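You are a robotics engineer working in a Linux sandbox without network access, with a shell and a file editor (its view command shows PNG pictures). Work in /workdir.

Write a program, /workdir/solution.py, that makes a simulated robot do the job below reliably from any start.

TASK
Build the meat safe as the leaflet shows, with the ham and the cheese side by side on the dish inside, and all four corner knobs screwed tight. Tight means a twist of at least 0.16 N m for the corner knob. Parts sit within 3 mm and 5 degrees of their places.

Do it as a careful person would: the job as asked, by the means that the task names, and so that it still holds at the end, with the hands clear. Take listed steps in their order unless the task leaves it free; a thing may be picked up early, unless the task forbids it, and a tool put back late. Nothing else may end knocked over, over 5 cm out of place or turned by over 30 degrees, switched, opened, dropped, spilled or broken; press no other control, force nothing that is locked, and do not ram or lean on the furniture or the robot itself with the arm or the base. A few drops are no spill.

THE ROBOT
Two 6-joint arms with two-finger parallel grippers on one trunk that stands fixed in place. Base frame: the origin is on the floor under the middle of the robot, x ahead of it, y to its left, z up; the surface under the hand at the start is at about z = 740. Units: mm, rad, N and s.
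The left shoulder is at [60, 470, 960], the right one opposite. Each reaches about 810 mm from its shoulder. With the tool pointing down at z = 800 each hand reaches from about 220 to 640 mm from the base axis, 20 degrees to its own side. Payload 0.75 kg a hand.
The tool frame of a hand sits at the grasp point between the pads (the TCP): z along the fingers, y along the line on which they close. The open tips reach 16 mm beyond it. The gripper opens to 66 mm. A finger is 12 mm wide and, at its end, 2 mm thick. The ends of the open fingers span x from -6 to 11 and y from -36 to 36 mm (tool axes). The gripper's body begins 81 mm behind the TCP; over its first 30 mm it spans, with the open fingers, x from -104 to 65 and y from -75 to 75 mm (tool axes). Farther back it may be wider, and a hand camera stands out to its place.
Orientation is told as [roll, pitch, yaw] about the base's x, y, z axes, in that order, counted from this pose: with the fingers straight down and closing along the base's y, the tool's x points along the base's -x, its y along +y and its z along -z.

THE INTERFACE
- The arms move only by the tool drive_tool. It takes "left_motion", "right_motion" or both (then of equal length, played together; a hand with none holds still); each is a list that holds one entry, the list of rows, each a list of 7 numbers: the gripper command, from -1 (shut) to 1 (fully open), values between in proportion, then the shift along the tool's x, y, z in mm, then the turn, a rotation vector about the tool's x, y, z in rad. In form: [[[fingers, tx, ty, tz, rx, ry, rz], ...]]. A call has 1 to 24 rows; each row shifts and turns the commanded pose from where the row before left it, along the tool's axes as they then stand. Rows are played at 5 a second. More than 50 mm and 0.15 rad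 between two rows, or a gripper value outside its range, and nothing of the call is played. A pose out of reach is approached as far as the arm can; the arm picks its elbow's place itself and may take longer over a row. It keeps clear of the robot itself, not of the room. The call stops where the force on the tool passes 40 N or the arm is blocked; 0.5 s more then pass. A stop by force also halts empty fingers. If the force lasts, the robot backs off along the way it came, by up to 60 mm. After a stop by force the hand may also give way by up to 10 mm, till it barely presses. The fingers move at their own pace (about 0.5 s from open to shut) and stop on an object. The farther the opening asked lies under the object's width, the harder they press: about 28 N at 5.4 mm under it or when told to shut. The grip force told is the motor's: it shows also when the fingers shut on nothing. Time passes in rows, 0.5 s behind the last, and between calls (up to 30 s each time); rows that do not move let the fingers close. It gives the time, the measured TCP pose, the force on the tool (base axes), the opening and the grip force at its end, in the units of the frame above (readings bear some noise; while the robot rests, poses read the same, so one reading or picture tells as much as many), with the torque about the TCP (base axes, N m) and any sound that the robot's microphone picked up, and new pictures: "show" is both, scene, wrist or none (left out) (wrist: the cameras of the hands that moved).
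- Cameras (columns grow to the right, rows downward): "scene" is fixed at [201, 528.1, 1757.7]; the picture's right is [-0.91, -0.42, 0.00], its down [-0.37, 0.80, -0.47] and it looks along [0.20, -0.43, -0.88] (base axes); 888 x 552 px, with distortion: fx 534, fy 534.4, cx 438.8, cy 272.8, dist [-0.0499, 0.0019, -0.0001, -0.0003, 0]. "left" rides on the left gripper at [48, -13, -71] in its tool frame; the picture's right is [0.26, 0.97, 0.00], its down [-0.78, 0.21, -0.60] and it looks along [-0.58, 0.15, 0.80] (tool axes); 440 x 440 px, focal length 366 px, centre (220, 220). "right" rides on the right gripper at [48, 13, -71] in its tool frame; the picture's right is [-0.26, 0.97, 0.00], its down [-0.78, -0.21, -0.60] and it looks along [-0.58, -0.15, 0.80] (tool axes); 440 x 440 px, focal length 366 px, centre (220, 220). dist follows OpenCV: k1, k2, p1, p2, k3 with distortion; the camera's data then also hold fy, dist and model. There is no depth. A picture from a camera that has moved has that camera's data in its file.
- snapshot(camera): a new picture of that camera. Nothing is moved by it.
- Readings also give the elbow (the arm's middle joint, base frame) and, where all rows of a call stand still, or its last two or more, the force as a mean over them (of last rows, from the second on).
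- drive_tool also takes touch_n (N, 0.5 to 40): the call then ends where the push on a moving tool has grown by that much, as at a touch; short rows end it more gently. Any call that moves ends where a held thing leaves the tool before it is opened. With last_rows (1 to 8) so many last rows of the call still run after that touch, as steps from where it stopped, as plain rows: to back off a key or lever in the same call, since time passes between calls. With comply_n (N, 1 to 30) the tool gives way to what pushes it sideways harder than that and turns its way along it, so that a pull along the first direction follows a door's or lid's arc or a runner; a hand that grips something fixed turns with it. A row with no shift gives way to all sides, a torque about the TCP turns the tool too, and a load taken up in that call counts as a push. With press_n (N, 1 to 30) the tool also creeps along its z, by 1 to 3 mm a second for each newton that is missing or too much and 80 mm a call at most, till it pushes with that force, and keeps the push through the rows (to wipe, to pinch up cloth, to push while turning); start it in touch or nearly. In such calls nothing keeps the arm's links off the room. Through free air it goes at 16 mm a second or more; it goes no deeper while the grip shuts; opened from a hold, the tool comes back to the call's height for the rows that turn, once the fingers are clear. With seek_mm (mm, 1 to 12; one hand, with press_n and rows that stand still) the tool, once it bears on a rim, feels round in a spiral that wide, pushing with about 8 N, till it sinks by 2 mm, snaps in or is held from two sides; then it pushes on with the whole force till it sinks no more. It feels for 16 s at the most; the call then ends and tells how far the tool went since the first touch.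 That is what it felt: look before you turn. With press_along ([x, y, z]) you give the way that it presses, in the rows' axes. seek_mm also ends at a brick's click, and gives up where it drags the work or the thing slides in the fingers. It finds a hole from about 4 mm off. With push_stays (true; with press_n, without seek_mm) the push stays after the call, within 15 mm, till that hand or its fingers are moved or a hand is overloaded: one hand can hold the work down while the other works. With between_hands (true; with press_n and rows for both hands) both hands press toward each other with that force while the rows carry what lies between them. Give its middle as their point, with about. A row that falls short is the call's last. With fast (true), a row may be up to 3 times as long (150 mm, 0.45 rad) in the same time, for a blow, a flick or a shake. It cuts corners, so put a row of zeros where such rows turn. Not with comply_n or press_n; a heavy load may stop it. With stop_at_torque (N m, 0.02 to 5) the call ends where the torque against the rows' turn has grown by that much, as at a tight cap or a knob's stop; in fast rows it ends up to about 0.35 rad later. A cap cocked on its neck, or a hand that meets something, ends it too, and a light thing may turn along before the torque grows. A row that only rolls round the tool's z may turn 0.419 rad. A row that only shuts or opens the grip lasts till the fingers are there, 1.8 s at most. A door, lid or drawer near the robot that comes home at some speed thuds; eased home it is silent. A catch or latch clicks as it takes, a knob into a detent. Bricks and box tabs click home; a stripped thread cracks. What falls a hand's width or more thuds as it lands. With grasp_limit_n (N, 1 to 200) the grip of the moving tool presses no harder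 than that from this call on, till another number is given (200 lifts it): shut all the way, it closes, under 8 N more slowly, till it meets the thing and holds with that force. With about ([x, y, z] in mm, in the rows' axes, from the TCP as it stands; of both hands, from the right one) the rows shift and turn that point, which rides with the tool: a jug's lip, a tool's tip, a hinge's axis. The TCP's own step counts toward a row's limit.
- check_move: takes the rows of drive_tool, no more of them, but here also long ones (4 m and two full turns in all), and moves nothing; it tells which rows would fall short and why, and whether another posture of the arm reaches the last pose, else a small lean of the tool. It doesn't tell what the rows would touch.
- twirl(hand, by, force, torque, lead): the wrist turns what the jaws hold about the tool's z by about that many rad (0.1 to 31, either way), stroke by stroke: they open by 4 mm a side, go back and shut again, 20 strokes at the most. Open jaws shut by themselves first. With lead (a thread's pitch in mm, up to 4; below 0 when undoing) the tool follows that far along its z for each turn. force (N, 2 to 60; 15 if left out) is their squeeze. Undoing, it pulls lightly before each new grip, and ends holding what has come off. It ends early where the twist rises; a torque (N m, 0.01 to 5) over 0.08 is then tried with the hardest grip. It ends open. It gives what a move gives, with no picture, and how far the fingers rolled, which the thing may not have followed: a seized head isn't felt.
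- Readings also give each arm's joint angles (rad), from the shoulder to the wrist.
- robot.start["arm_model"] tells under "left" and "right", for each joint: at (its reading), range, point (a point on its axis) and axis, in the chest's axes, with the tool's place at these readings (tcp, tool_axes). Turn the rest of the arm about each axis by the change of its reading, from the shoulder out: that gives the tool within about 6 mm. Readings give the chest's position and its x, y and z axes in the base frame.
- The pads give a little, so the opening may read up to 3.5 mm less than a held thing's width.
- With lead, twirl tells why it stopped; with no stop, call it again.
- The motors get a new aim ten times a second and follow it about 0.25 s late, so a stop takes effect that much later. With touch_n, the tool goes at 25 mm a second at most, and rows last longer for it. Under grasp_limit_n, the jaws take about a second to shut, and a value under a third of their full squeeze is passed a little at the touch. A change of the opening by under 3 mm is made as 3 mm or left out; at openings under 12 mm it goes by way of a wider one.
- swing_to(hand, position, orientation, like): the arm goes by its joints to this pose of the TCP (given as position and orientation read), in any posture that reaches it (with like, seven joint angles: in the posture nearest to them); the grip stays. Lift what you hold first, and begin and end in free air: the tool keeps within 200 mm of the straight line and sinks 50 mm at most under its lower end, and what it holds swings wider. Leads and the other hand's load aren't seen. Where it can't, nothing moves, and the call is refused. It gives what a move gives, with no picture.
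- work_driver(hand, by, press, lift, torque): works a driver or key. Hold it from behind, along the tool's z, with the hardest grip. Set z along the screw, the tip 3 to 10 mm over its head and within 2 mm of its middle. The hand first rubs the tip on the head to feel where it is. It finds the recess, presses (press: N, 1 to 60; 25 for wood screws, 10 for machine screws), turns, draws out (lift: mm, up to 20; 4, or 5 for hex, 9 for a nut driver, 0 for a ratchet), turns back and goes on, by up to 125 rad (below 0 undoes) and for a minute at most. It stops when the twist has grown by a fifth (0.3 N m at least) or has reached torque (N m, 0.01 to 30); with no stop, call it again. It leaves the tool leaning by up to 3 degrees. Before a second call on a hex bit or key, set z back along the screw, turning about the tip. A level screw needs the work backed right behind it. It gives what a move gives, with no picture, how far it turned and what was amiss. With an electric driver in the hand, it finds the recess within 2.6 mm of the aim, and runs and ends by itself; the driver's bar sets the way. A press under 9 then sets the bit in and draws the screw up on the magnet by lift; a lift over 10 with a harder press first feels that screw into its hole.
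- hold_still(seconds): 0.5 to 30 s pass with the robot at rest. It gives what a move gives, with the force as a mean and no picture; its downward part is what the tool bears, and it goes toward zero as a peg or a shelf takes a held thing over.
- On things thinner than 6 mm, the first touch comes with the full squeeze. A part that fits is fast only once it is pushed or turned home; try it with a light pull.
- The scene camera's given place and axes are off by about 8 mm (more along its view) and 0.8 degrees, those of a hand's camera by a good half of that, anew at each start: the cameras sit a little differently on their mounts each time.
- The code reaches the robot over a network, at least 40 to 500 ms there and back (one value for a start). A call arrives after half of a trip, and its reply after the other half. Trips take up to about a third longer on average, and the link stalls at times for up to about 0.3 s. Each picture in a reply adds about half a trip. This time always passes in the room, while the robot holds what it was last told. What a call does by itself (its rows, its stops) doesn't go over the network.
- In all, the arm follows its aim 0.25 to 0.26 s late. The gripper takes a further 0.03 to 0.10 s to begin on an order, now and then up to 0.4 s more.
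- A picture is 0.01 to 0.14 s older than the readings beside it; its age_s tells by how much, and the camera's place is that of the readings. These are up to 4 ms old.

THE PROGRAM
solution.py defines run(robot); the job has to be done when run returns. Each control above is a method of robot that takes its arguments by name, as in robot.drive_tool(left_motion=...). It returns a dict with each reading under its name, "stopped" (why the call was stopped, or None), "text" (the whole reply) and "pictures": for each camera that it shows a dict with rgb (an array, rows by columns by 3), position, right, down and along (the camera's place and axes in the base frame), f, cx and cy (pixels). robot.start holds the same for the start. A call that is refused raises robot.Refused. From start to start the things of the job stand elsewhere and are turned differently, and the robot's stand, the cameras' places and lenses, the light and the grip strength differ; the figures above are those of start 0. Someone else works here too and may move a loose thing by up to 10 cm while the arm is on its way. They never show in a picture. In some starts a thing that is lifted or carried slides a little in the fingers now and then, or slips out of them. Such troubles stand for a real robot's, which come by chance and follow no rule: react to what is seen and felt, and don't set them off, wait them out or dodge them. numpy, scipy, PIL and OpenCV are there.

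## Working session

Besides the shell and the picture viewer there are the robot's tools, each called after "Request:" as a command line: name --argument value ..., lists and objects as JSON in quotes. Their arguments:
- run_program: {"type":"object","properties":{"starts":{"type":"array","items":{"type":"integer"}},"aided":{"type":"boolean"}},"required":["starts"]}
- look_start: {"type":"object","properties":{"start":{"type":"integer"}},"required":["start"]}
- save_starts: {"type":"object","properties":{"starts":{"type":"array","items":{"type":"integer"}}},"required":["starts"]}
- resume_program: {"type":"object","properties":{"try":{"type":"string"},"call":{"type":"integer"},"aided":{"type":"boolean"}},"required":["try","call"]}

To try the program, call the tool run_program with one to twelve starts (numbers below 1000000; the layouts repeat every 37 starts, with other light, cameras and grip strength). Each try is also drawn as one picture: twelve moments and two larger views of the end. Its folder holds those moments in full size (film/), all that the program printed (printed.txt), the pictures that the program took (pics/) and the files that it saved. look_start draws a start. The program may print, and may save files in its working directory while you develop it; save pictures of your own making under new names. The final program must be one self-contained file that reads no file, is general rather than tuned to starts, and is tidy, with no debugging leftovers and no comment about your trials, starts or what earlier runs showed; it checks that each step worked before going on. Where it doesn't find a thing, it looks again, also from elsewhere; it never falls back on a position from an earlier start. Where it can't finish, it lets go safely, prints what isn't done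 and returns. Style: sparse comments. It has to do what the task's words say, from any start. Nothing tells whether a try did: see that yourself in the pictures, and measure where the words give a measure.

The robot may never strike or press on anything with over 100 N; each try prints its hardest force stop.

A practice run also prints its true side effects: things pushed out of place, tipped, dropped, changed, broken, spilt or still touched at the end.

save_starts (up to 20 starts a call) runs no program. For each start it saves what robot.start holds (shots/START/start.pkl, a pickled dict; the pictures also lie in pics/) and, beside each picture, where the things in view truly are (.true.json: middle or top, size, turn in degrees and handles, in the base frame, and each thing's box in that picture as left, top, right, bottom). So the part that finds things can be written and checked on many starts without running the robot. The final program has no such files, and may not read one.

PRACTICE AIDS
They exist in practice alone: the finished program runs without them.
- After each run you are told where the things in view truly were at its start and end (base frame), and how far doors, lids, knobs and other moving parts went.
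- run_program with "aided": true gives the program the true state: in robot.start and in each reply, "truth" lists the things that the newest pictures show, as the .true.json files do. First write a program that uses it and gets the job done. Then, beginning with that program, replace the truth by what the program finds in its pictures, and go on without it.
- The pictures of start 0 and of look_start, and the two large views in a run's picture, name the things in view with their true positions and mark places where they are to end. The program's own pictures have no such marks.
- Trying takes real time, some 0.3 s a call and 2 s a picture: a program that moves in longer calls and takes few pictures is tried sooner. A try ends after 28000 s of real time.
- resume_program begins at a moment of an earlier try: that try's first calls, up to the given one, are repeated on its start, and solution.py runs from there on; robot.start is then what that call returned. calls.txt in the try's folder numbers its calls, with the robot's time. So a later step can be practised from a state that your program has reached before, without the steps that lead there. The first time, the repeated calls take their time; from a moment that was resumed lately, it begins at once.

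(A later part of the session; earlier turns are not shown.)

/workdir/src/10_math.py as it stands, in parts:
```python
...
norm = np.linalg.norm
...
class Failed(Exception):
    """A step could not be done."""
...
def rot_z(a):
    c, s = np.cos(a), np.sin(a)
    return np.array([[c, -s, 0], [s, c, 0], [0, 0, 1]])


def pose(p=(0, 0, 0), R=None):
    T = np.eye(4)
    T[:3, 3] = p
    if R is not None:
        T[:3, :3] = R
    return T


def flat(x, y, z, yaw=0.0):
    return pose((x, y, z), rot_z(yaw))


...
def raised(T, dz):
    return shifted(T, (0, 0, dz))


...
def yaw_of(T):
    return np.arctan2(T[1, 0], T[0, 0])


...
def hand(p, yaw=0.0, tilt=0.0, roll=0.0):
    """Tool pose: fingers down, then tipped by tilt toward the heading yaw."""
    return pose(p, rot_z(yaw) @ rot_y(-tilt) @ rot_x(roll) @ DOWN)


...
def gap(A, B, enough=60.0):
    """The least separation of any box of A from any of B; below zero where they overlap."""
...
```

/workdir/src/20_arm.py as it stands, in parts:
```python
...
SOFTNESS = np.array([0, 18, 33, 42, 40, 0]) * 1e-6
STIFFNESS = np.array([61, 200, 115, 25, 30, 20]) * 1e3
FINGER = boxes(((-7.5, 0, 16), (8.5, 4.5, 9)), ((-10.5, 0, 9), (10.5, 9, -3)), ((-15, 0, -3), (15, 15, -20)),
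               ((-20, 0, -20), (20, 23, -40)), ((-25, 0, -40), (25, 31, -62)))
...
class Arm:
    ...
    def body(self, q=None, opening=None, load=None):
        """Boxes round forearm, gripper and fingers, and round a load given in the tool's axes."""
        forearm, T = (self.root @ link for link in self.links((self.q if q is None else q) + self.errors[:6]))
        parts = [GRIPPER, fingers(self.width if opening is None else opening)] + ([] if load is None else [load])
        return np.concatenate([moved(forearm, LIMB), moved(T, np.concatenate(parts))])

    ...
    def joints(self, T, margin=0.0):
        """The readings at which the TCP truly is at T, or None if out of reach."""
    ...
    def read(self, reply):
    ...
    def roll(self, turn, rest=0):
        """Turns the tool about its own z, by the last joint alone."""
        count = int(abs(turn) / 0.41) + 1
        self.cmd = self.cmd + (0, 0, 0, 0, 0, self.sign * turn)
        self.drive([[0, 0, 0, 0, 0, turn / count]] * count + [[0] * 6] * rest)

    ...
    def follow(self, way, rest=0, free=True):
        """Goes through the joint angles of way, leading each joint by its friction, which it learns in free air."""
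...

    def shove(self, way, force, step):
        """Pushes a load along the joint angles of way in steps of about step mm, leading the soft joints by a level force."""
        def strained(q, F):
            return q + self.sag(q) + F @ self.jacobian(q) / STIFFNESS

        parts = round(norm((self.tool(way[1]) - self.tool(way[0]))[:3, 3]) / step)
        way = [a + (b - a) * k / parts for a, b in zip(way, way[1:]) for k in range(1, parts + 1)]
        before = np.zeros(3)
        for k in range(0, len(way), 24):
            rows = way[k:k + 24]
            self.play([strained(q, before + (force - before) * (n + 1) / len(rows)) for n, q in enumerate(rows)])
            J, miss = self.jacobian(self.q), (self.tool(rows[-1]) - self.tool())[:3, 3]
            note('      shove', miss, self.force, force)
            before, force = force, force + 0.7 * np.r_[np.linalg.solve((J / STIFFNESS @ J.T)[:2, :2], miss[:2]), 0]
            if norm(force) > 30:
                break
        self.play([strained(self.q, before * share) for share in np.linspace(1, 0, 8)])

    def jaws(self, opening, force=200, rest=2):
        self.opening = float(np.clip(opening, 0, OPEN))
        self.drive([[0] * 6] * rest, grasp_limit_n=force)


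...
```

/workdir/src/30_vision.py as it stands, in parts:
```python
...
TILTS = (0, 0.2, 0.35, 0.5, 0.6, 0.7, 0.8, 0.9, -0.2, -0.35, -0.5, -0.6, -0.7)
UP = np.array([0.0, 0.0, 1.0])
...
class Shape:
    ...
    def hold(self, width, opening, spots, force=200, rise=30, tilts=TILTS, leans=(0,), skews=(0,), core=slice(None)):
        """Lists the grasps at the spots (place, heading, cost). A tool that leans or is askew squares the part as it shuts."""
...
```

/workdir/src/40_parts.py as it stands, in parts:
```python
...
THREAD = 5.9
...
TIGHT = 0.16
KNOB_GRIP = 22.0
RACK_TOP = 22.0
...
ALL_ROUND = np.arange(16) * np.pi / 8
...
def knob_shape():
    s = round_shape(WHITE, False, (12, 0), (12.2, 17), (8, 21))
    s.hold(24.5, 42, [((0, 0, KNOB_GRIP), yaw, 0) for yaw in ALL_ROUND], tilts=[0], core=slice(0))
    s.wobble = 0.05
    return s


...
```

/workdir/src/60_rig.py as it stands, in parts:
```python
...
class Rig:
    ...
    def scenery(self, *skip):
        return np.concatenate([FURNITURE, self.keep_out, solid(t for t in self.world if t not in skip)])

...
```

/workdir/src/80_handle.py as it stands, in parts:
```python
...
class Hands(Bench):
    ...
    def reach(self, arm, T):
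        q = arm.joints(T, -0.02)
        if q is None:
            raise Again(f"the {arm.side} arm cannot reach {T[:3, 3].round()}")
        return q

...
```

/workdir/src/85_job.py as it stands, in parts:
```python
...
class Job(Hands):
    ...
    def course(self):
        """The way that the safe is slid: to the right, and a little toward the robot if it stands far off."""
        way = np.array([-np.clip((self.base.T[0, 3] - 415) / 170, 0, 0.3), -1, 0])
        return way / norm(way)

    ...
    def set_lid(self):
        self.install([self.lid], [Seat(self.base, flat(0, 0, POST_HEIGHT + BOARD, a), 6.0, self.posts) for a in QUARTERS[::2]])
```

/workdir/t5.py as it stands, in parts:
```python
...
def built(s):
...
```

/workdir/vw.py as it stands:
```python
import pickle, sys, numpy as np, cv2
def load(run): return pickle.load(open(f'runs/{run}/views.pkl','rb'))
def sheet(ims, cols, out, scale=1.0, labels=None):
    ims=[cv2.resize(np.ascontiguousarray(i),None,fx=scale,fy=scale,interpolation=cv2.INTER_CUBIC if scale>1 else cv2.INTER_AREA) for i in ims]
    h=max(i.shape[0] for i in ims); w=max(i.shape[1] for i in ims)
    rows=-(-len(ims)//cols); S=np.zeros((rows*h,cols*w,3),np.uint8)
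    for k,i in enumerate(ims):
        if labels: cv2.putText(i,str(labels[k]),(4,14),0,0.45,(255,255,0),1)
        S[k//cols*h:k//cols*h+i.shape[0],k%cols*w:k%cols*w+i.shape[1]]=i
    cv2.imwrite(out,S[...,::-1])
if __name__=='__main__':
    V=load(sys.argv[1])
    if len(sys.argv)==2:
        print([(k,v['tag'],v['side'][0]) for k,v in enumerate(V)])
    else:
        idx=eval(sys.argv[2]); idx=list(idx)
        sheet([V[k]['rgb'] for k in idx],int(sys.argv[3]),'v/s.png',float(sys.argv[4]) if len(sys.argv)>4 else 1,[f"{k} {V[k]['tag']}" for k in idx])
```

```bash
cd /workdir; cat src/85_job.py src/dev.py exp6.py
```

```text
# ---------------------------------------------------------------- the job

UPRIGHT_REACH = 555.0
PUSH_HEIGHT = 12.0
PUSH_STEP = 1.0


class Job(Hands):
    """The leaflet's steps. Places are given in the base's axes: x to the robot's left, y toward the robot."""

    def __init__(self, robot):
        super().__init__(robot)
        self.corners, self.sides, self.capped = {}, {}, {}

    def set_dish(self):
        self.install([self.dish], [Seat(self.base, flat(0, 0, -RECESS, a), RECESS) for a in QUARTERS[::2]])

    def set_ham(self):
        spots = lambda *xs: [Seat(self.base, flat(x, 0, 0, a)) for x in xs for a in QUARTERS[::2]]
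        self.install([self.ham], spots(35), lambda: spots(0, -35))

    def set_cheese(self):
        self.install([self.cheese], [Seat(self.base, flat(-35.5, 0, 0, a)) for a in ALL_ROUND])

    def set_post(self, corner):
        def stopovers():
            holes = [(self.base, flat(x, y, 0)) for x, y in CORNERS] + [(self.post_rack, flat(x, 0, RACK_TOP)) for x in POST_ROW]
            return [Seat(support, T @ flat(0, 0, 0, a), TENON) for support, T in holes for a in QUARTERS
                    if min(norm((support.T @ T - post.T)[:2, 3]) for post in self.posts) > 20]

        loose = [post for post in self.posts if post not in self.corners.values()]
        seat = Seat(self.base, flat(*CORNERS[corner], 0, np.pi + QUARTERS[corner]), TENON)
        self.corners[corner] = self.install(loose, [seat], stopovers)

    def set_panel(self, side):
        middle, guides = (CORNERS[side] + CORNERS[side - 1]) / 2, [self.corners[side], self.corners[(side - 1) % 4]]
        loose = [panel for panel in self.panels[side % 2::2] if panel not in self.sides.values()]
        seats = [Seat(self.base, flat(*middle, 0, QUARTERS[side] + a), POST_HEIGHT, guides) for a in QUARTERS[1::2]]
        self.sides[side] = self.install(loose, seats, handover=True)

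    def set_frame(self):
        self.install([self.frame], [Seat(self.base, flat(0, 0, POST_HEIGHT + BOARD, a), STUD, self.posts) for a in QUARTERS[::2]])

    def course(self):
        """The way that the safe is slid: to the right, and a little toward the robot if it stands far off."""
        way = np.array([-np.clip((self.base.T[0, 3] - 415) / 170, 0, 0.3), -1, 0])
        return way / norm(way)

    def shortfall(self, post):
        """How far the safe has to slide till the right hand can stand upright over this post."""
        place = (post.T[:3, 3] - self.right.shoulder) * (1, 1, 0)
        ahead = -place @ self.course()
        return ahead - np.sqrt(max(UPRIGHT_REACH ** 2 - place @ place + ahead ** 2, 0))

    def leeway(self, knob):
        """How far the safe can slide and still leave room to pick up this knob."""
        bases = ((d, moved(shifted(self.base.T, d * self.course()), self.base.shape.solid)) for d in range(0, 500, 5))
        return next((d for d, base in bases if gap(base, solid([knob]), 80) < 80), 500)

    def pushes(self, length):
        """Ways for the left hand to push on the foot of the left panel: with both fingertips if it can, else with one."""
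        arm, B, safe = self.left, self.base.T, self.group(self.base)
        others = np.concatenate([self.scenery(*safe), self.right.body()])
        touch = apply(B, (CORNERS[0, 0] + 3, -100 * np.tan(np.pi / 2 - yaw_of(B)), PUSH_HEIGHT))
        for askew, tilt in itertools.product((0, 0.3, 0.6), np.arange(0.88, 1.25, 0.06)):
            opening = 0 if askew else OPEN
            T = hand((0, 0, 0), yaw_of(B) + np.pi + askew, tilt)
            tips = apply(T, [(x, y * (opening / 2 + 2), 16) for x in (-6, 8) for y in (-1, 1)])
            start = shifted(T, touch - tips.mean(0) + B[:3, 0] * np.ptp(tips @ B[:3, 0]) / 2)
            q = arm.joints(shifted(start, (0, 25, 8)), 0.03)
            if q is None or gap(arm.body(q, opening), np.concatenate([others, solid(safe)])) < 6:
                continue
            way = []
            for d in np.arange(0, min(length, 60 if askew else 160) + 6, 6):
                q = arm.joints(shifted(start, d * self.course()), 0.03)
                if q is None or gap(arm.body(q, opening), others) < 7 or (not d and gap(arm.body(q, opening)[:6], solid(safe)) < 6):
                    break
                way.append(q)
            if len(way) > 2:
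                yield len(way) - 8 * askew - 3 * tilt, opening, way

    def slide(self, length):
        """Pushes the safe along its course, in stages."""
        arm, origin = self.left, self.base.T[:3, 3]
        for _ in range(9):
            remaining = length - norm(self.base.T[:3, 3] - origin)
            if remaining < 12:
                return
            self.park(self.right)
            _, arm.opening, way = max(self.pushes(remaining), key=lambda p: p[0], default=(0, OPEN, None))
            if way is None:
                return
            start = arm.tool(way[0])
            note('PUSH', round(remaining), len(way), arm.opening, 'tilt', np.degrees(np.arccos(-start[2, 2])).round(), 'call', CALLS[0])
            self.go(arm, shifted(start, (0, 25, 8)))
            self.creep(arm, shifted(start, (0, 4, 0)), step=8)
            arm.shove(way, 9 * self.course(), PUSH_STEP)
            gone = (arm.tool() - start)[:3, 3] * (1, 1, 0)
            arm.move(shifted(arm.tool(), (0, 25, 8)), step=6, free=False)
            for thing in self.group(self.base):
                thing.T = shifted(thing.T, gone)
            note('   expect', show(self.frame.T))
            riders = [thing for thing in self.group(self.base) if thing is not self.frame]
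            self.find([self.frame], self.frame.T[:2, 3], 30, rad(np.arange(-15, 16, 3)), 4, 330, riders=riders, arms=[self.right])

    def over(self, knob, height, wrist):
        """The right tool's pose, upright at this height over the knob's foot, with its last joint at wrist."""
        arm, T = self.right, hand(knob.T[:3, 3] + height * UP, -np.pi)
        q = arm.inverse(arm.unroot @ T)
        if q is None:
            raise Again("a corner knob is out of reach")
        return T @ flat(0, 0, 0, wrist - q[5] + arm.errors[5])

    def stroke(self, knob, wrist, turns):
        """Grips the knob and rolls by what turns(twists) says till that is nothing; gives the twists felt."""
        arm, twists = self.right, []
        arm.roll(wrist - arm.q[5])
        fit([self.look(arm)], [resting([knob], 1.5, 0, height=0.05)], self.world, FINE)
        for _ in range(2):
            self.creep(arm, self.over(knob, KNOB_GRIP, wrist))
        arm.jaws(0, rest=4)
        if abs(arm.width - knob.shape.width + 1) > 3:
            raise Again("a corner knob was not between the fingers")
        arm.follow([self.reach(arm, raised(arm.tool(), -PITCH))], free=False)
        start = arm.tool()
        while turns(twists) and arm.q[5] + turns(twists) < abs(wrist) + 0.1 and norm((arm.tool() - start)[:2, 3]) < 2.5:
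            arm.roll(turns(twists))
            twists.append(arm.twist)
        note('   stroke', np.round(twists, 2), 'drift', (arm.tool() - start)[:3, 3], 'grip', LAST['reply']['right_gripper_force'])
        knob.T = raised(knob.T, -PITCH * (arm.q[5] - wrist) / 2 / np.pi)
        arm.jaws(knob.shape.opening)
        return twists

    def screw_down(self, knob, height):
        """Spins the knob nearly down, then feels it home till the fingers slip; gives the twist that it bears."""
        arm = self.right
        arm.opening = knob.shape.opening
        self.park(self.left)
        self.go(arm, self.over(knob, KNOB_GRIP + 24, -2.8))
        arm.move(self.over(knob, KNOB_GRIP + 10, -2.8), step=5)
        spin = 2 * np.pi * (height / PITCH - 0.75)
        for part in np.diff(np.linspace(0, spin, int(spin / 5.6) + 2)) if spin > 1 else ():
            if self.stroke(knob, -2.8, lambda twists: 0 if twists else part)[-1] > 0.2:
                break
        idle = [0.06]
        for _ in range(8):
            twists = self.stroke(knob, -1.1, lambda t: 0 if np.sum(np.array(t) > 0.15) > 5 else 0.1 if max(t + [0]) > 0.13 else 0.35)
            idle += [twist for twist in twists if twist < 0.11]
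            if max(twists) > 0.15:
                twists += self.stroke(knob, -1.1, lambda t: 0.08 * (len(t) < 4 or min(np.subtract(t[-1], t[-4:-1])) > 0))
                break
        return np.mean(sorted(twists)[-3:]) - np.median(idle)

    def knob_height(self, knob, seat):
        views = [self.look(self.right)] + self.observe([self.left], surface([knob]), 230, 0.5)
        share = self.study(views, knob, (1, 1, 2, 0.003, 0.003, 0), knob.T, [(0, 0, z, 0, 0, 0) for z in (0, 3, -3, 6)], seat)
        if share < 0.4:
            raise Again("a corner knob is not on its stud")
        return apply(inv(self.frame.T), knob.T[:3, 3])[2]

    def tighten(self, knob, seat):
        arm, height = self.right, THREAD
        for _ in range(5):
            try:
                twist = self.screw_down(knob, height)
                arm.move(raised(arm.tool(), 24), step=6)
            except (Again, Stopped) as trouble:
                note('TROUBLE', trouble)
                twist = 0
                arm.jaws(knob.shape.opening, rest=4)
                self.withdraw(arm)
            height = self.knob_height(knob, seat)
            note('   twist', round(twist, 3), 'height', round(height, 2))
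            if twist > TIGHT + 0.02 and height < 1.2:
                return
        raise Failed("a corner knob is not tight")

    def set_knob(self):
        """Fits the knob that is next in reach, after moving the safe and the knobs in its way as far as needed."""
        bare = [post for post in self.posts if post not in self.capped]
        loose = sorted((k for k in self.knobs if k not in self.capped.values()), key=lambda k: (k.on is not None, self.leeway(k)))
        if min(map(self.shortfall, bare)) > 0:
            lying = [knob for knob in loose if knob.on is None]
            while lying and self.leeway(lying[0]) < min(map(self.shortfall, bare)) + 15:
                ledge = [flat(x, y, POST_HEIGHT + BOARD) for x, y in ((-96, 0), (-35, 71), (35, 71), (-35, -71))]
                ledge = [T for T in ledge if min(norm((self.base.T @ T - k.T)[:3, 3]) for k in self.knobs) > 30]
                self.install([lying.pop(0)], [Seat(self.base, T @ flat(0, 0, 0, a)) for T in ledge for a in QUARTERS])
            self.slide(min([max(map(self.shortfall, bare)) + 15] + [self.leeway(knob) for knob in lying]))
            loose = lying + [knob for knob in loose if knob not in lying]
        post = min(bare, key=self.shortfall)
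        corner = next(CORNERS[k] for k in self.corners if self.corners[k] is post)
        seats = [Seat(self.base, flat(*corner, POST_HEIGHT + BOARD + THREAD, a), STUD - BOARD - THREAD, [post]) for a in ALL_ROUND]
        knob = self.install(loose[:1], seats)
        self.tighten(knob, seats[0])
        self.capped[post] = knob

    def set_lid(self):
        self.install([self.lid], [Seat(self.base, flat(0, 0, POST_HEIGHT + BOARD, a), 6.0, self.posts) for a in QUARTERS[::2]])


# ---------------------------------------------------------------- dev
import pickle, time, os, io, sys, traceback
np.set_printoptions(suppress=True, precision=2, linewidth=170)
LOG = open('log.txt', 'w')
def note(*a, **k): print(*a, **k, file=LOG, flush=True)
def deg(T): return untwist(T) * (1, 1, 1, 57.3, 57.3, 57.3)
VIEWS = []
CALLS = [0]
LAST = {}
_call = Rig.call
def call(self, control, **a):
    r = _call(self, control, **a)
    CALLS[0] += 1
    LAST['reply'] = r
    if r.get('stopped'): note('   STOP', CALLS[0], control, r['stopped'])
    return r
Rig.call = call
_look = Rig.look
def look(self, arm):
    v = _look(self, arm)
    names = [f.name for f in traceback.extract_stack()[:-1] if f.name not in ('observe', 'run', '<module>', 'wrapped')]
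    VIEWS.append(dict(rgb=v.rgb, T=v.T, side=arm.side, q=arm.q.copy(), tag='/'.join(names[-2:]), call=CALLS[0], truth=LAST['reply'].get('truth'),
                      hands=[(a.tool(), a.width) for a in self.arms], mount=arm.mount, errors=arm.errors.copy(), blockers=v.blockers,
                      things=[(t.name, t.shape.solid[0, 0, 4], t.T.copy()) for t in self.world]))
    v.index = len(VIEWS) - 1
    return v
Rig.look = look
SERVO = []
_follow = Arm.follow
def follow(self, way, rest=0, free=True):
    rec = dict(side=self.side, q0=self.q.copy(), cmd0=self.cmd.copy(), way=np.array(way), rest=rest, free=free, held=self.held and self.held.name, synced=self.synced, bias=self.bias.copy(), band=self.band.copy(),
               who=traceback.extract_stack()[-2].name, call=CALLS[0])
    _follow(self, way, rest, free)
    SERVO.append(dict(rec, q=self.q.copy(), cmd=self.cmd.copy(), force=self.force.copy()))
Arm.follow = follow
def dump():
    pickle.dump(SERVO, open('servo.pkl', 'wb'))
    pickle.dump(VIEWS, open('views.pkl', 'wb'))
def show(T): return f"{T[:3,3].round(1)} yaw {np.degrees(yaw_of(T)):.1f} lean {np.degrees(lean_of(T)):.1f}"
class _P(pickle.Pickler):
    def persistent_id(self, o):
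        if isinstance(o, type) and globals().get(o.__name__) is o: return o.__name__
        if o is LAST.get('robot'): return 'ROBOT'
class _U(pickle.Unpickler):
    def persistent_load(self, k): return LAST.get('robot') if k == 'ROBOT' else globals()[k]
def save(job, name):
    _P(open(f'ck_{name}.pkl', 'wb')).dump((job, CALLS[0])); note(f'CHECKPOINT {name} call {CALLS[0]} cpu {time.process_time():.0f}')
def restore(path):
    LAST['robot0'] = type('R', (), dict(start=pickle.load(open('/workdir/shots/0/start.pkl', 'rb'))))
    job, CALLS[0] = _U(open(path, 'rb')).load()
    for k, v in Job(LAST['robot0']).__dict__.items(): job.__dict__.setdefault(k, v)
    for name in ('dish', 'ham', 'cheese', 'frame', 'lid'): getattr(job, name).shape = globals()[name + '_shape']()
    for k in job.knobs: k.shape = knob_shape()
    for t in job.world: t.shape.__dict__.setdefault('wobble', 1.0)
    return job

def steps(robot, todo, ck=None):
    LAST['robot'] = robot
    job = restore(ck) if ck else Job(robot)
    try:
        for step in todo:
            getattr(job, step[0])(*step[1:])
            save(job, '_'.join(map(str, step)) + (str(len(job.capped)) if step[0] == 'set_knob' else ''))
    except Failed as e: print('FAILED', step, e); note('FAILED', e); traceback.print_exc(file=LOG); LOG.flush()
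    finally:
        dump()
ALL = [('survey',), ('set_dish',), ('set_ham',), ('set_cheese',), ('set_post', 2), ('set_post', 3), ('set_post', 1), ('set_post', 0),
       ('set_panel', 3), ('set_panel', 2), ('set_panel', 0), ('set_panel', 1), ('set_frame',), ('set_knob',), ('set_knob',), ('set_knob',), ('set_knob',), ('set_lid',)]

def run(robot):
    steps(robot, ALL)
```

```bash
cd /workdir; cat t5.py lay.py; cat off.py | head -60; cat exp10.py; ls runs
```

```text
from t3 import *
def built(s):
    j=setup(s); B=j.base.T
    j.dish.T=B@flat(0,0,-3); j.ham.T=B@flat(35,0,0); j.cheese.T=B@flat(-35,0,0); j.frame.T=B@flat(0,0,136)
    for k in range(4):
        j.posts[k].T=B@flat(*CORNERS[k],0,np.pi+QUARTERS[k]); j.corners[k]=j.posts[k]
        j.panels[k].T=B@flat(*(CORNERS[k]+CORNERS[k-1])/2,0,QUARTERS[k]+np.pi/2)
    for t in j.posts+j.panels+[j.dish,j.ham,j.cheese,j.frame]: t.on=j.base
    x,y=B[:2,3]
    j.keep_out = moved(pose((x+305,y, TABLE), rot_y(-np.pi / 4)), boxes(((0, -215, -200), (400, 215, 0))))
    for arm in j.arms:
        side = np.sign(arm.shoulder[1]); arm.q=arm.joints(hand((290, 430 * side, 1090), -0.2 * side))
    return j
if __name__=='__main__':
  for s in eval(sys.argv[1]):
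    j=built(s); out=[]
    need=max(map(j.shortfall,j.posts))+15; o=j.base.T[:3,3]
    for _ in range(9):
        rem=need-norm(j.base.T[:3,3]-o)
        if rem<12: break
        _,op,way=max(j.pushes(rem),key=lambda p:p[0],default=(0,0,None))
        if way is None: out.append(f'STUCK {rem:.0f}'); break
        a,b=j.left.tool(way[0]),j.left.tool(way[-1])
        out.append(f'{a[1,3]-b[1,3]:.0f}@{np.degrees(np.arccos(-a[2,2])):.0f}{"" if op else "s"}')
        for t in j.group(j.base): t.T=shifted(t.T,(b-a)[:3,3])
    for k,p in zip(j.knobs,j.posts): k.T=p.T@flat(0,0,136); k.on=j.base; j.world.append(k)
    p=choose(j,[j.lid],[Seat(j.base, flat(0, 0, POST_HEIGHT + BOARD, a), 6.0, j.posts) for a in QUARTERS[::2]])
    print(s,j.base.T[:2,3].round(),round(need),round(max(map(j.shortfall,j.posts))),' '.join(out),'| lid',j.lid.T[:2,3],desc(p),flush=True)
import json,pickle,numpy as np
def things(s):
    out=[]
    for c in ['scene','left','right']:
        for t in json.load(open(f'shots/{s}/pics/000_{c}.true.json'))['things']:
            if not any(o['name']==t['name'] and o['centre']==t['centre'] for o in out): out.append(t)
    return out
if __name__=='__main__':
  import collections
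  A=collections.defaultdict(list)
  for s in range(37):
    st=pickle.load(open(f'shots/{s}/start.pkl','rb'))
    T=things(s)
    print(s,'cam',st['pictures']['scene']['position'],st['pictures']['scene']['f'],st['pictures']['scene']['rgb'].shape[:2],'sh',st['arm_model']['left']['point'][1],st['arm_model']['right']['point'][1],st['chest position'],'z',T[0]['foot_top_z'], st['pictures']['left']['f'],st['pictures']['right']['f'])
    for t in T: A[t['name']].append(t['centre']+[t['yaw']]+t['size'])
  for k,v in A.items():
    v=np.array(v);print(k,len(v),v.min(0),v.max(0))
# offline helpers: loads src and wraps saved views
import glob, pickle, sys, numpy as np, cv2
from vw import sheet, load
for f in sorted(glob.glob('src/[1-8]*.py')): exec(compile(open(f).read(), f, 'exec'))
np.set_printoptions(suppress=True, precision=2, linewidth=170)
def view(d):
    v = View.__new__(View)
    v.rgb, v.q, v.T, v.d = d['rgb'], d['q'], d['T'].copy(), d
    v.f, v.centre, v.size = 365.5, np.array([219.5, 219.5]), np.array([440, 440])
    v.image = cv2.GaussianBlur(v.rgb.astype(np.float32), (0, 0), 0.7)
    v.blockers = d.get('blockers', boxes()); v.carried = {}
    T, w = d['hands'][0 if d['side'] == 'left' else 1]
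    v.free = np.ones(v.rgb.shape[:2], np.uint8)
    for side in (-1, 1):
        cv2.fillConvexPoly(v.free, cv2.convexHull(v.project(apply(T, (FINGER_OUTLINE + (0, w / 2, 0)) * (1, side, 1)))[0].astype(np.int32)), 0)
    return v
def views(run): return [view(d) for d in load(run)]
def draw(v, things, world=None, scale=2, crop=None, mask=False, T=None):
    im = cv2.resize(v.rgb, None, fx=scale, fy=scale, interpolation=cv2.INTER_CUBIC)
    if mask:
        for c in cv2.findContours(cv2.resize(1 - v.free, None, fx=scale, fy=scale), cv2.RETR_LIST, cv2.CHAIN_APPROX_SIMPLE)[0]: cv2.polylines(im, [c], True, (255, 0, 255), 1)
    for t in things:
        if t.T is None: continue
        p, uv, n, w = outline(v, t, t.T, v.T if T is None else T, np.concatenate([opaque(things if world is None else world), v.blockers]))
        for u, ok in zip(uv, v.shows(uv)):
            if ok: cv2.circle(im, tuple(np.round(((u + 0.5) * scale - 0.5) * 16).astype(int)), 14, (0, 255, 255), -1, cv2.LINE_AA, 4)
    if crop is not None:
        x, y, w, h = crop; im = im[int(y * scale):int((y + h) * scale), int(x * scale):int((x + w) * scale)]
    return np.ascontiguousarray(im)
def around(v, p, half):
    u = v.project(np.array(p, float))[0]
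    x, y = np.clip(u - half, 0, 440 - 2 * half).astype(int)
    return (x, y, 2 * half, 2 * half)
def show(T): return f"{T[:3,3].round(1)} yaw {np.degrees(yaw_of(T)):.1f} lean {np.degrees(lean_of(T)):.1f}"
def tri(obs):
    A = np.zeros((3, 3)); b = np.zeros(3)
    for v, uv in obs:
        d = v.T[:3, :3] @ np.r_[(np.array(uv) - v.centre) / v.f, 1]; d /= norm(d)
        P = np.eye(3) - np.outer(d, d); A += P; b += P @ v.T[:3, 3]
    return np.linalg.solve(A, b)
def tr(v, name): return [t for t in v.d['truth'] if name in t['name']]
class FakeRobot:
    def __init__(self, s): self.start = pickle.load(open(f'shots/{s}/start.pkl', 'rb'))
def rigfor(s): return Rig(FakeRobot(s))
def attach(rig, V):
    for v in V:
        v.arm = rig.left if v.d['side'] == 'left' else rig.right
        v.T = v.arm.tool(v.q) @ v.arm.mount
exec(open('src/dev.py').read().split('class _P')[1].join(['class _P','']).split('def save')[0])
LAST={}; CALLS=[0]
def restore(path):
    return _U(open(path,'rb')).load()[0]
note=print
def deg(T): return untwist(T) * (1, 1, 1, 57.3, 57.3, 57.3)

def tighten(self, knob, post):
    arm = self.right
    def truth():
        r = self.call('snapshot', camera='right')
        return [(t['centre'], t['yaw']) for t in r['truth'] if 'knob' in t['name'] and norm(np.array(t['centre'][:2]) - knob.T[:2, 3]) < 30]
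    def sound(): return [l for l in LAST['reply']['text'].split('\n') if not l.startswith(('left_', 'right', 'chest', 'clock'))]
    def over(z, q5):
        T = hand(apply(knob.T, (0, 0, z)))
        return T @ flat(0, 0, 0, q5 - arm.inverse(arm.unroot @ T)[5] + arm.errors[5])
    arm.opening = 40; arm.sync(); knob.T = raised(knob.T, -5.6)
    print(knob.T[:3, 3], truth())
    for k in range(4):
        arm.move(over(50, -0.8), step=10)
        self.refind(knob, [self.look(arm)])
        arm.move(over(34, -0.8), step=5)
        self.refind(knob, [self.look(arm)])
        T = over(22, -0.8); self.creep(arm, T); self.creep(arm, T)
        print(knob.T[:3, 3], truth())
        arm.jaws(0, 200, rest=5)
        print('grip', LAST['reply']['right_gripper_force'], arm.width)
        step = 0.12
        for n in range(22):
            arm.roll(step, rest=2)
            if arm.twist > 0.1: step = 0.04
            print(n, round(arm.twist, 2), round(1000 * (arm.cmd - arm.q)[5]), round(arm.q[5], 3), sound(), apply(inv(T), arm.tool()[:3, 3]), truth() if n % 3 == 0 else '')
            if norm(apply(inv(T), arm.tool()[:3, 3])[:2]) > 5 or arm.q[5] > 0.8: break
        arm.jaws(40); arm.move(raised(arm.tool(), 30)); print(truth())
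        if step < 0.1: break
def run(robot):
    LAST['robot'] = robot
    job = restore('/workdir/runs/023_start25/ck_on.pkl')
    knob = max((k for k in job.knobs if k.on), key=lambda k: k.T[2, 3])
    job.call('hold_still', seconds=0.5); job.right.lose_sync()
    tighten(job, knob, None)
003_start1
004_start0
005_start1
005_start3
006_start0
006_start6
007_start0
008_start0
009_start0
010_start12
011_start0
012_start0
013_start0
013_start17
014_start0
015_start0
015_start13
015_start17
015_start9
016_start25
016_start30
017_start25
017_start30
018_start25
018_start9
019_start25
019_start3
019_start30
020_start25
021_start25
022_start25
023_start25
024_start25
025_start25
026_start25
027_start25
028_start25
```

```bash
cd /workdir; cat t3.py; cat > d1.py <<'E'
from t5 import *
for s in range(37):
    j=built(s)
    D=np.array([[norm((p.T[:3,3]-a.shoulder)[:2]) for a in j.arms] for p in j.posts])
    print(s,j.base.T[:2,3].round(),round(np.degrees(yaw_of(j.base.T))-90),D.min(1).round(),''.join('LR'[k] for k in D.argmin(1)),'right',D[:,1].round())
E
python3 d1.py
```

```text
from off import *
from lay import things
import time
def setup(s):
    j=Job(FakeRobot(s)); T=things(s); g=lambda n:[t for t in T if n in t['name']]
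    P=lambda t,z:flat(t['centre'][0],t['centre'][1],z,rad(t['yaw']))
    j.base.T=P(g('safe base')[0],768.6)
    if j.base.T[1,0]<0: j.base.T=j.base.T@flat(0,0,0,np.pi)
    j.world=[j.base]
    for th,n,z in ((j.dish,'dish',740),(j.ham,'ham',740),(j.cheese,'cheese',740),(j.frame,'frame',752),(j.lid,'lid',746)):
        th.T=P(g(n)[0],z); j.world.append(th)
    posts=sorted(g('corner post'),key=lambda t:t['centre'][0])
    for th,t in zip(j.posts,posts): th.T=P(t,762); j.world.append(th)
    pn=sorted(g('panel'),key=lambda t:t['centre'][1])
    for th,t in zip(j.panels,pn): th.T=P(t,748); j.world.append(th)
    d=j.posts[-1].T[:3,3]-j.posts[0].T[:3,3]
    j.post_rack.shape=rack_shape(115,25,RACK_TOP); j.post_rack.T=flat(*np.mean([p.T[:2,3] for p in j.posts],0),740,np.arctan2(d[1],d[0]))
    j.panel_rack.T=flat(*np.mean([p.T[:2,3] for p in j.panels],0),740,yaw_of(j.panels[0].T)); j.world+=[j.post_rack,j.panel_rack]
    x,y=j.base.T[:2,3]
    j.keep_out = moved(pose((x+305,y, TABLE), rot_y(-np.pi / 4)), boxes(((0, -215, -200), (400, 215, 0))))
    for arm in j.arms:
        side = np.sign(arm.shoulder[1]); arm.q=arm.joints(hand((290, 430 * side, 1090), -0.2 * side))
    return j
def desc(p):
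    if not p.arm: return '--NONE--'
    tl=lambda G:np.degrees(np.arccos(-G[2,2]))*(1 if G[2,0]<=0 else -1)
    return f"{p.arm.side[0]}{tl(p.grasp.pose):+03.0f}"+('L' if not np.allclose(p.grasp.pose,p.grasp.entry) else '')+(f">{tl(p.second.pose):+03.0f}" if p.meeting is not None else '')+f" {p.cost:3.1f}"
def fake_install(j,out):
    def install(things,seats,stopovers=lambda:(),handover=False):
        txt=''
        for _ in range(3):
            p=choose(j,things,seats,stopovers(),handover); txt+=desc(p); th=p.thing or things[0]
            if not p.arm: txt+=f"{th.name}{[round(norm(th.T[:2,3]-a.shoulder[:2])) for a in j.arms]}y{np.degrees(yaw_of(th.T)):.0f}"
            seat=p.seat or seats[0]; th.T=seat.goal(); th.on=seat.support; things=[th]
            if seat in seats: break
            txt+='+'
        out.append(txt); return th
    j.install=install
if __name__=='__main__':
  for s in eval(sys.argv[1]):
    j=setup(s); t0=time.time(); out=[]; fake_install(j,out)
    j.set_dish(); j.set_ham(); j.set_cheese()
    if len(sys.argv)>2:
        for k in (2,3,1,0): j.set_post(k)
        for k in (3,2,0,1): j.set_panel(k)
        j.set_frame()
    print(f'{s:2d}',j.base.T[:2,3],'|'.join(out),f'{time.time()-t0:.0f}s',flush=True)
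0 [375.  69.] 2 [389. 504. 592. 488.] LRRL right [677. 504. 592. 745.]
1 [359.  56.] -6 [391. 488. 555. 501.] LRRL right [673. 488. 555. 723.]
2 [369.  53.] -10 [401. 492. 551. 519.] LRRL right [681. 492. 551. 724.]
3 [387. -38.] 7 [486. 422. 536. 558.] LRRL right [574. 422. 536. 662.]
4 [398.  64.] 1 [408. 511. 601. 511.] LRRL right [683. 511. 601. 753.]
5 [369. -42.] -8 [477. 409. 488. 580.] LRRL right [590. 409. 488. 648.]
6 [367.  94.] 3 [365. 522. 606. 464.] LRLL right [696. 522. 608. 763.]
7 [401.  52.] 5 [419. 503. 603. 513.] LRRL right [666. 503. 603. 744.]
8 [374. -49.] 1 [487. 404. 506. 570.] LRRL right [570. 404. 506. 646.]
9 [479. -91.] 5 [579. 450. 577. 665.] RRRL right [579. 450. 577. 682.]
10 [391. -47.] 1 [494. 416. 520. 580.] LRRL right [579. 416. 520. 658.]
11 [396.  -5.] -4 [461. 453. 541. 565.] LRRL right [628. 453. 541. 694.]
12 [416.  -1.] 7 [471. 469. 582. 554.] LRRL right [620. 469. 582. 709.]
13 [362.  60.] 1 [388. 490. 574. 486.] LRRL right [666. 490. 574. 730.]
14 [393. -45.] -7 [493. 420. 506. 597.] LRRL right [596. 420. 506. 660.]
15 [413.  53.] -6 [428. 512. 589. 545.] LRRL right [691. 512. 589. 751.]
16 [424.  -7.] 1 [479. 468. 571. 576.] LRRL right [630. 468. 571. 710.]
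17 [431. 105.] 7 [400. 564. 641. 503.] LRLL right [722. 564. 666. 805.]
18 [ 399. -107.] -5 [541. 376. 479. 617.] RRRR right [541. 376. 479. 617.]
19 [442.   7.] 1 [480. 491. 594. 581.] LRRL right [650. 491. 594. 732.]
20 [380. -35.] 3 [478. 419. 524. 560.] LRRL right [581. 419. 524. 661.]
21 [380.  57.] -11 [405. 502. 560. 527.] LRRL right [690. 502. 560. 733.]
22 [376. 104.] -3 [364. 518. 604. 478.] LLLL right [719. 537. 609. 774.]
23 [368.  56.] 10 [398. 489. 594. 474.] LRRL right [648. 489. 594. 730.]
24 [395. -46.] -9 [495. 421. 503. 603.] LRRL right [600. 421. 503. 660.]
25 [378. -47.] 2 [487. 409. 513. 569.] LRRL right [572. 409. 513. 650.]
26 [379.  90.] 4 [375. 524. 614. 474.] LRRL right [695. 524. 614. 765.]
27 [404.  55.] -2 [419. 508. 593. 528.] LRRL right [682. 508. 593. 748.]
28 [357.  51.] 5 [394. 479. 572. 479.] LRRL right [649. 479. 572. 720.]
29 [ 460. -110.] -2 [567. 419. 536. 658.] RRRR right [567. 419. 536. 658.]
30 [360. -40.] 3 [473. 404. 506. 550.] LRRL right [569. 404. 506. 645.]
31 [461.  71.] 0 [447. 553. 649. 561.] LRRL right [718. 553. 649. 794.]
32 [431.  19.] -1 [464. 493. 589. 569.] LRRL right [660. 493. 589. 735.]
33 [391. -44.] -3 [491. 419. 514. 586.] LRRL right [589. 419. 514. 660.]
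34 [453. -98.] 3 [562. 424. 547. 656.] RRRL right [562. 424. 547. 659.]
35 [402.  16.] 2 [448. 473. 572. 542.] LRRL right [639. 473. 572. 715.]
36 [379.   7.] -12 [444. 458. 521. 561.] LRRL right [645. 458. 521. 691.]
```

```bash
cd /workdir; python3 - <<'E'
import re
s=open('src/85_job.py').read()
a=s.index('    def course(self):'); b=s.index('    def set_lid(self):')
new='''    def sweep(self, knob, arms):
        """The arm, tilt and span of headings with which the knob is turned in the fewest strokes."""
        foot, obstacles, options = knob.T[:3, 3], self.scenery(knob), []
        for arm, tilt in itertools.product(arms, np.arange(7) * 0.15):
            def workable(heading):
                low, high = (arm.joints(raised(on_knob(foot, heading, tilt), z), 0.1) for z in (-THREAD, 3))
                return low is not None and high is not None and gap(arm.body(low)[:6], obstacles, 5) >= 5

            ahead = np.arctan2(*(foot - arm.shoulder)[1::-1])
            ends = [list(itertools.takewhile(workable, ahead + side * np.arange(0, 2.85, 0.1))) for side in (1, -1)]
            if all(ends):
                options.append(Sweep((ends[0][-1] - ends[1][-1]) * (1 - 0.6 * tilt), arm, tilt, ends[0][-1], ends[1][-1]))
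        if not options:
            raise Failed("a corner knob is out of reach")
        return max(options, key=lambda sweep: sweep.gain)

    def orbit(self, sweep, foot, start, end, free):
        """Swings the tool round the upright axis through foot, from one heading to another."""
        if sweep.tilt:
            headings = np.linspace(start, end, int(abs(end - start) / 0.135) + 2)[1:]
            sweep.arm.follow([self.reach(sweep.arm, on_knob(foot, heading, sweep.tilt)) for heading in headings], free=free)
        else:
            sweep.arm.roll(start - end)

    def set_knob(self):
        pass

'''
s=s[:a]+new+s[b:]
s=s.replace('''UPRIGHT_REACH = 555.0
PUSH_HEIGHT = 12.0
PUSH_STEP = 1.0
''','''Sweep = collections.namedtuple("Sweep", "gain arm tilt first last")


def on_knob(foot, heading, tilt):
    """The tool's pose with its pads on a knob."""
    return hand(foot + (KNOB_GRIP + tilt) * UP, heading, tilt) @ pose((0, 0, -7))
''')
open('src/85_job.py','w').write(s)
s=open('src/40_parts.py').read()
s=s.replace('KNOB_GRIP = 22.0','KNOB_GRIP = 15.0')
s=s.replace('''    s.hold(24.5, 42, [((0, 0, KNOB_GRIP), yaw, 0) for yaw in ALL_ROUND], tilts=[0], core=slice(0))
''','''    s.hold(24.5, 42, [(rot_z(yaw) @ (-3, 0, KNOB_GRIP + 6), yaw, 0) for yaw in ALL_ROUND], tilts=TILTS[:8], core=slice(0))
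''')
open('src/40_parts.py','w').write(s)
s=open('src/20_arm.py').read()
a=s.index('    def shove('); b=s.index('    def jaws(')
s=s[:a]+s[b:]
s=s.replace('STIFFNESS = np.array([61, 200, 115, 25, 30, 20]) * 1e3\n','')
open('src/20_arm.py','w').write(s)
E
cat > d2.py <<'E'
from t5 import *
for s in eval(sys.argv[1]):
    j=built(s); out=[]
    for k,p in zip(j.knobs,j.posts): k.T=p.T@flat(0,0,136+5.9); k.on=j.base; j.world.append(k)
    for k in j.knobs:
        w=j.sweep(k,j.arms); out.append(f'{w.arm.side[0]}{norm((k.T[:3,3]-w.arm.shoulder)[:2]):.0f} t{w.tilt:.2f} span {w.first-w.last:.1f}')
    print(s,' | '.join(out))
E
python3 d2.py "range(37)"
```

```text
0 l389 t0.00 span 5.6 | l558 t0.00 span 5.6 | r592 t0.30 span 2.4 | l488 t0.00 span 5.6
1 l391 t0.00 span 5.6 | l548 t0.00 span 5.6 | r555 t0.00 span 5.6 | l501 t0.00 span 5.6
2 l401 t0.00 span 5.6 | l547 t0.00 span 5.6 | r551 t0.00 span 5.6 | l519 t0.00 span 5.6
3 l486 t0.00 span 5.6 | r422 t0.00 span 5.6 | r536 t0.00 span 5.6 | l558 t0.00 span 5.6
4 l408 t0.00 span 5.6 | l571 t0.00 span 5.6 | r601 t0.45 span 2.4 | l511 t0.00 span 5.6
5 l477 t0.00 span 5.6 | r409 t0.00 span 5.6 | r488 t0.00 span 5.6 | l580 t0.15 span 2.6
6 l365 t0.00 span 5.6 | l534 t0.00 span 5.6 | l606 t0.45 span 2.2 | l464 t0.00 span 5.6
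7 l419 t0.00 span 5.6 | r503 t0.00 span 5.6 | r603 t0.45 span 2.4 | l513 t0.00 span 5.6
8 l487 t0.00 span 5.6 | r404 t0.00 span 5.6 | r506 t0.00 span 5.6 | l570 t0.00 span 5.6
9 l580 t0.15 span 2.6 | r450 t0.00 span 5.6 | r577 t0.15 span 2.8 | l665 t0.60 span 1.4
10 l494 t0.00 span 5.6 | r416 t0.00 span 5.6 | r520 t0.00 span 5.6 | l580 t0.15 span 2.6
11 l461 t0.00 span 5.6 | r453 t0.00 span 5.6 | r541 t0.00 span 5.6 | l565 t0.00 span 5.6
12 l471 t0.00 span 5.6 | r469 t0.00 span 5.6 | r582 t0.30 span 2.8 | l554 t0.00 span 5.6
13 l388 t0.00 span 5.6 | l559 t0.00 span 5.6 | r574 t0.15 span 3.0 | l486 t0.00 span 5.6
14 l493 t0.00 span 5.6 | r420 t0.00 span 5.6 | r506 t0.00 span 5.6 | l597 t0.30 span 2.2
15 l428 t0.00 span 5.6 | r512 t0.00 span 5.6 | r589 t0.30 span 2.4 | l545 t0.00 span 5.6
16 l479 t0.00 span 5.6 | r468 t0.00 span 5.6 | r571 t0.00 span 5.6 | l576 t0.15 span 2.8
17 l400 t0.00 span 5.6 | l564 t0.00 span 5.6 | l641 t0.60 span 1.8 | l503 t0.00 span 5.6
18 l548 t0.00 span 5.6 | r376 t0.00 span 5.6 | r479 t0.00 span 5.6 | r617 t0.45 span 2.0
19 l480 t0.00 span 5.6 | r491 t0.00 span 5.6 | r594 t0.30 span 2.4 | l581 t0.30 span 2.8
20 l478 t0.00 span 5.6 | r419 t0.00 span 5.6 | r524 t0.00 span 5.6 | l560 t0.00 span 5.6
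21 l405 t0.00 span 5.6 | l546 t0.00 span 5.6 | r560 t0.00 span 5.6 | l527 t0.00 span 5.6
22 l364 t0.00 span 5.6 | l518 t0.00 span 5.6 | l604 t0.45 span 2.4 | l478 t0.00 span 5.6
23 l398 t0.00 span 5.6 | r489 t0.00 span 5.6 | r594 t0.30 span 2.4 | l474 t0.00 span 5.6
24 l495 t0.00 span 5.6 | r421 t0.00 span 5.6 | r503 t0.00 span 5.6 | l603 t0.45 span 2.4
25 l487 t0.00 span 5.6 | r409 t0.00 span 5.6 | r513 t0.00 span 5.6 | l569 t0.00 span 5.6
26 l375 t0.00 span 5.6 | l545 t0.00 span 5.6 | r614 t0.60 span 2.4 | l474 t0.00 span 5.6
27 l419 t0.00 span 5.6 | r508 t0.00 span 5.6 | r593 t0.30 span 2.4 | l528 t0.00 span 5.6
28 l394 t0.00 span 5.6 | l572 t0.00 span 5.6 | r572 t0.00 span 5.6 | l479 t0.00 span 5.6
29 r567 t0.00 span 5.6 | r419 t0.00 span 5.6 | r536 t0.00 span 5.6 | r658 t0.60 span 1.6
30 l473 t0.00 span 5.6 | r404 t0.00 span 5.6 | r506 t0.00 span 5.6 | l550 t0.00 span 5.6
31 l447 t0.00 span 5.6 | r553 t0.00 span 5.6 | r649 t0.75 span 2.0 | l561 t0.00 span 5.6
32 l464 t0.00 span 5.6 | r493 t0.00 span 5.6 | r589 t0.30 span 2.4 | l569 t0.00 span 5.6
33 l491 t0.00 span 5.6 | r419 t0.00 span 5.6 | r514 t0.00 span 5.6 | l586 t0.30 span 2.6
34 l570 t0.00 span 5.6 | r424 t0.00 span 5.6 | r547 t0.00 span 5.6 | l656 t0.60 span 1.6
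35 l448 t0.00 span 5.6 | r473 t0.00 span 5.6 | r572 t0.00 span 5.6 | l542 t0.00 span 5.6
36 l444 t0.00 span 5.6 | r458 t0.00 span 5.6 | r521 t0.00 span 5.6 | l561 t0.00 span 5.6
```

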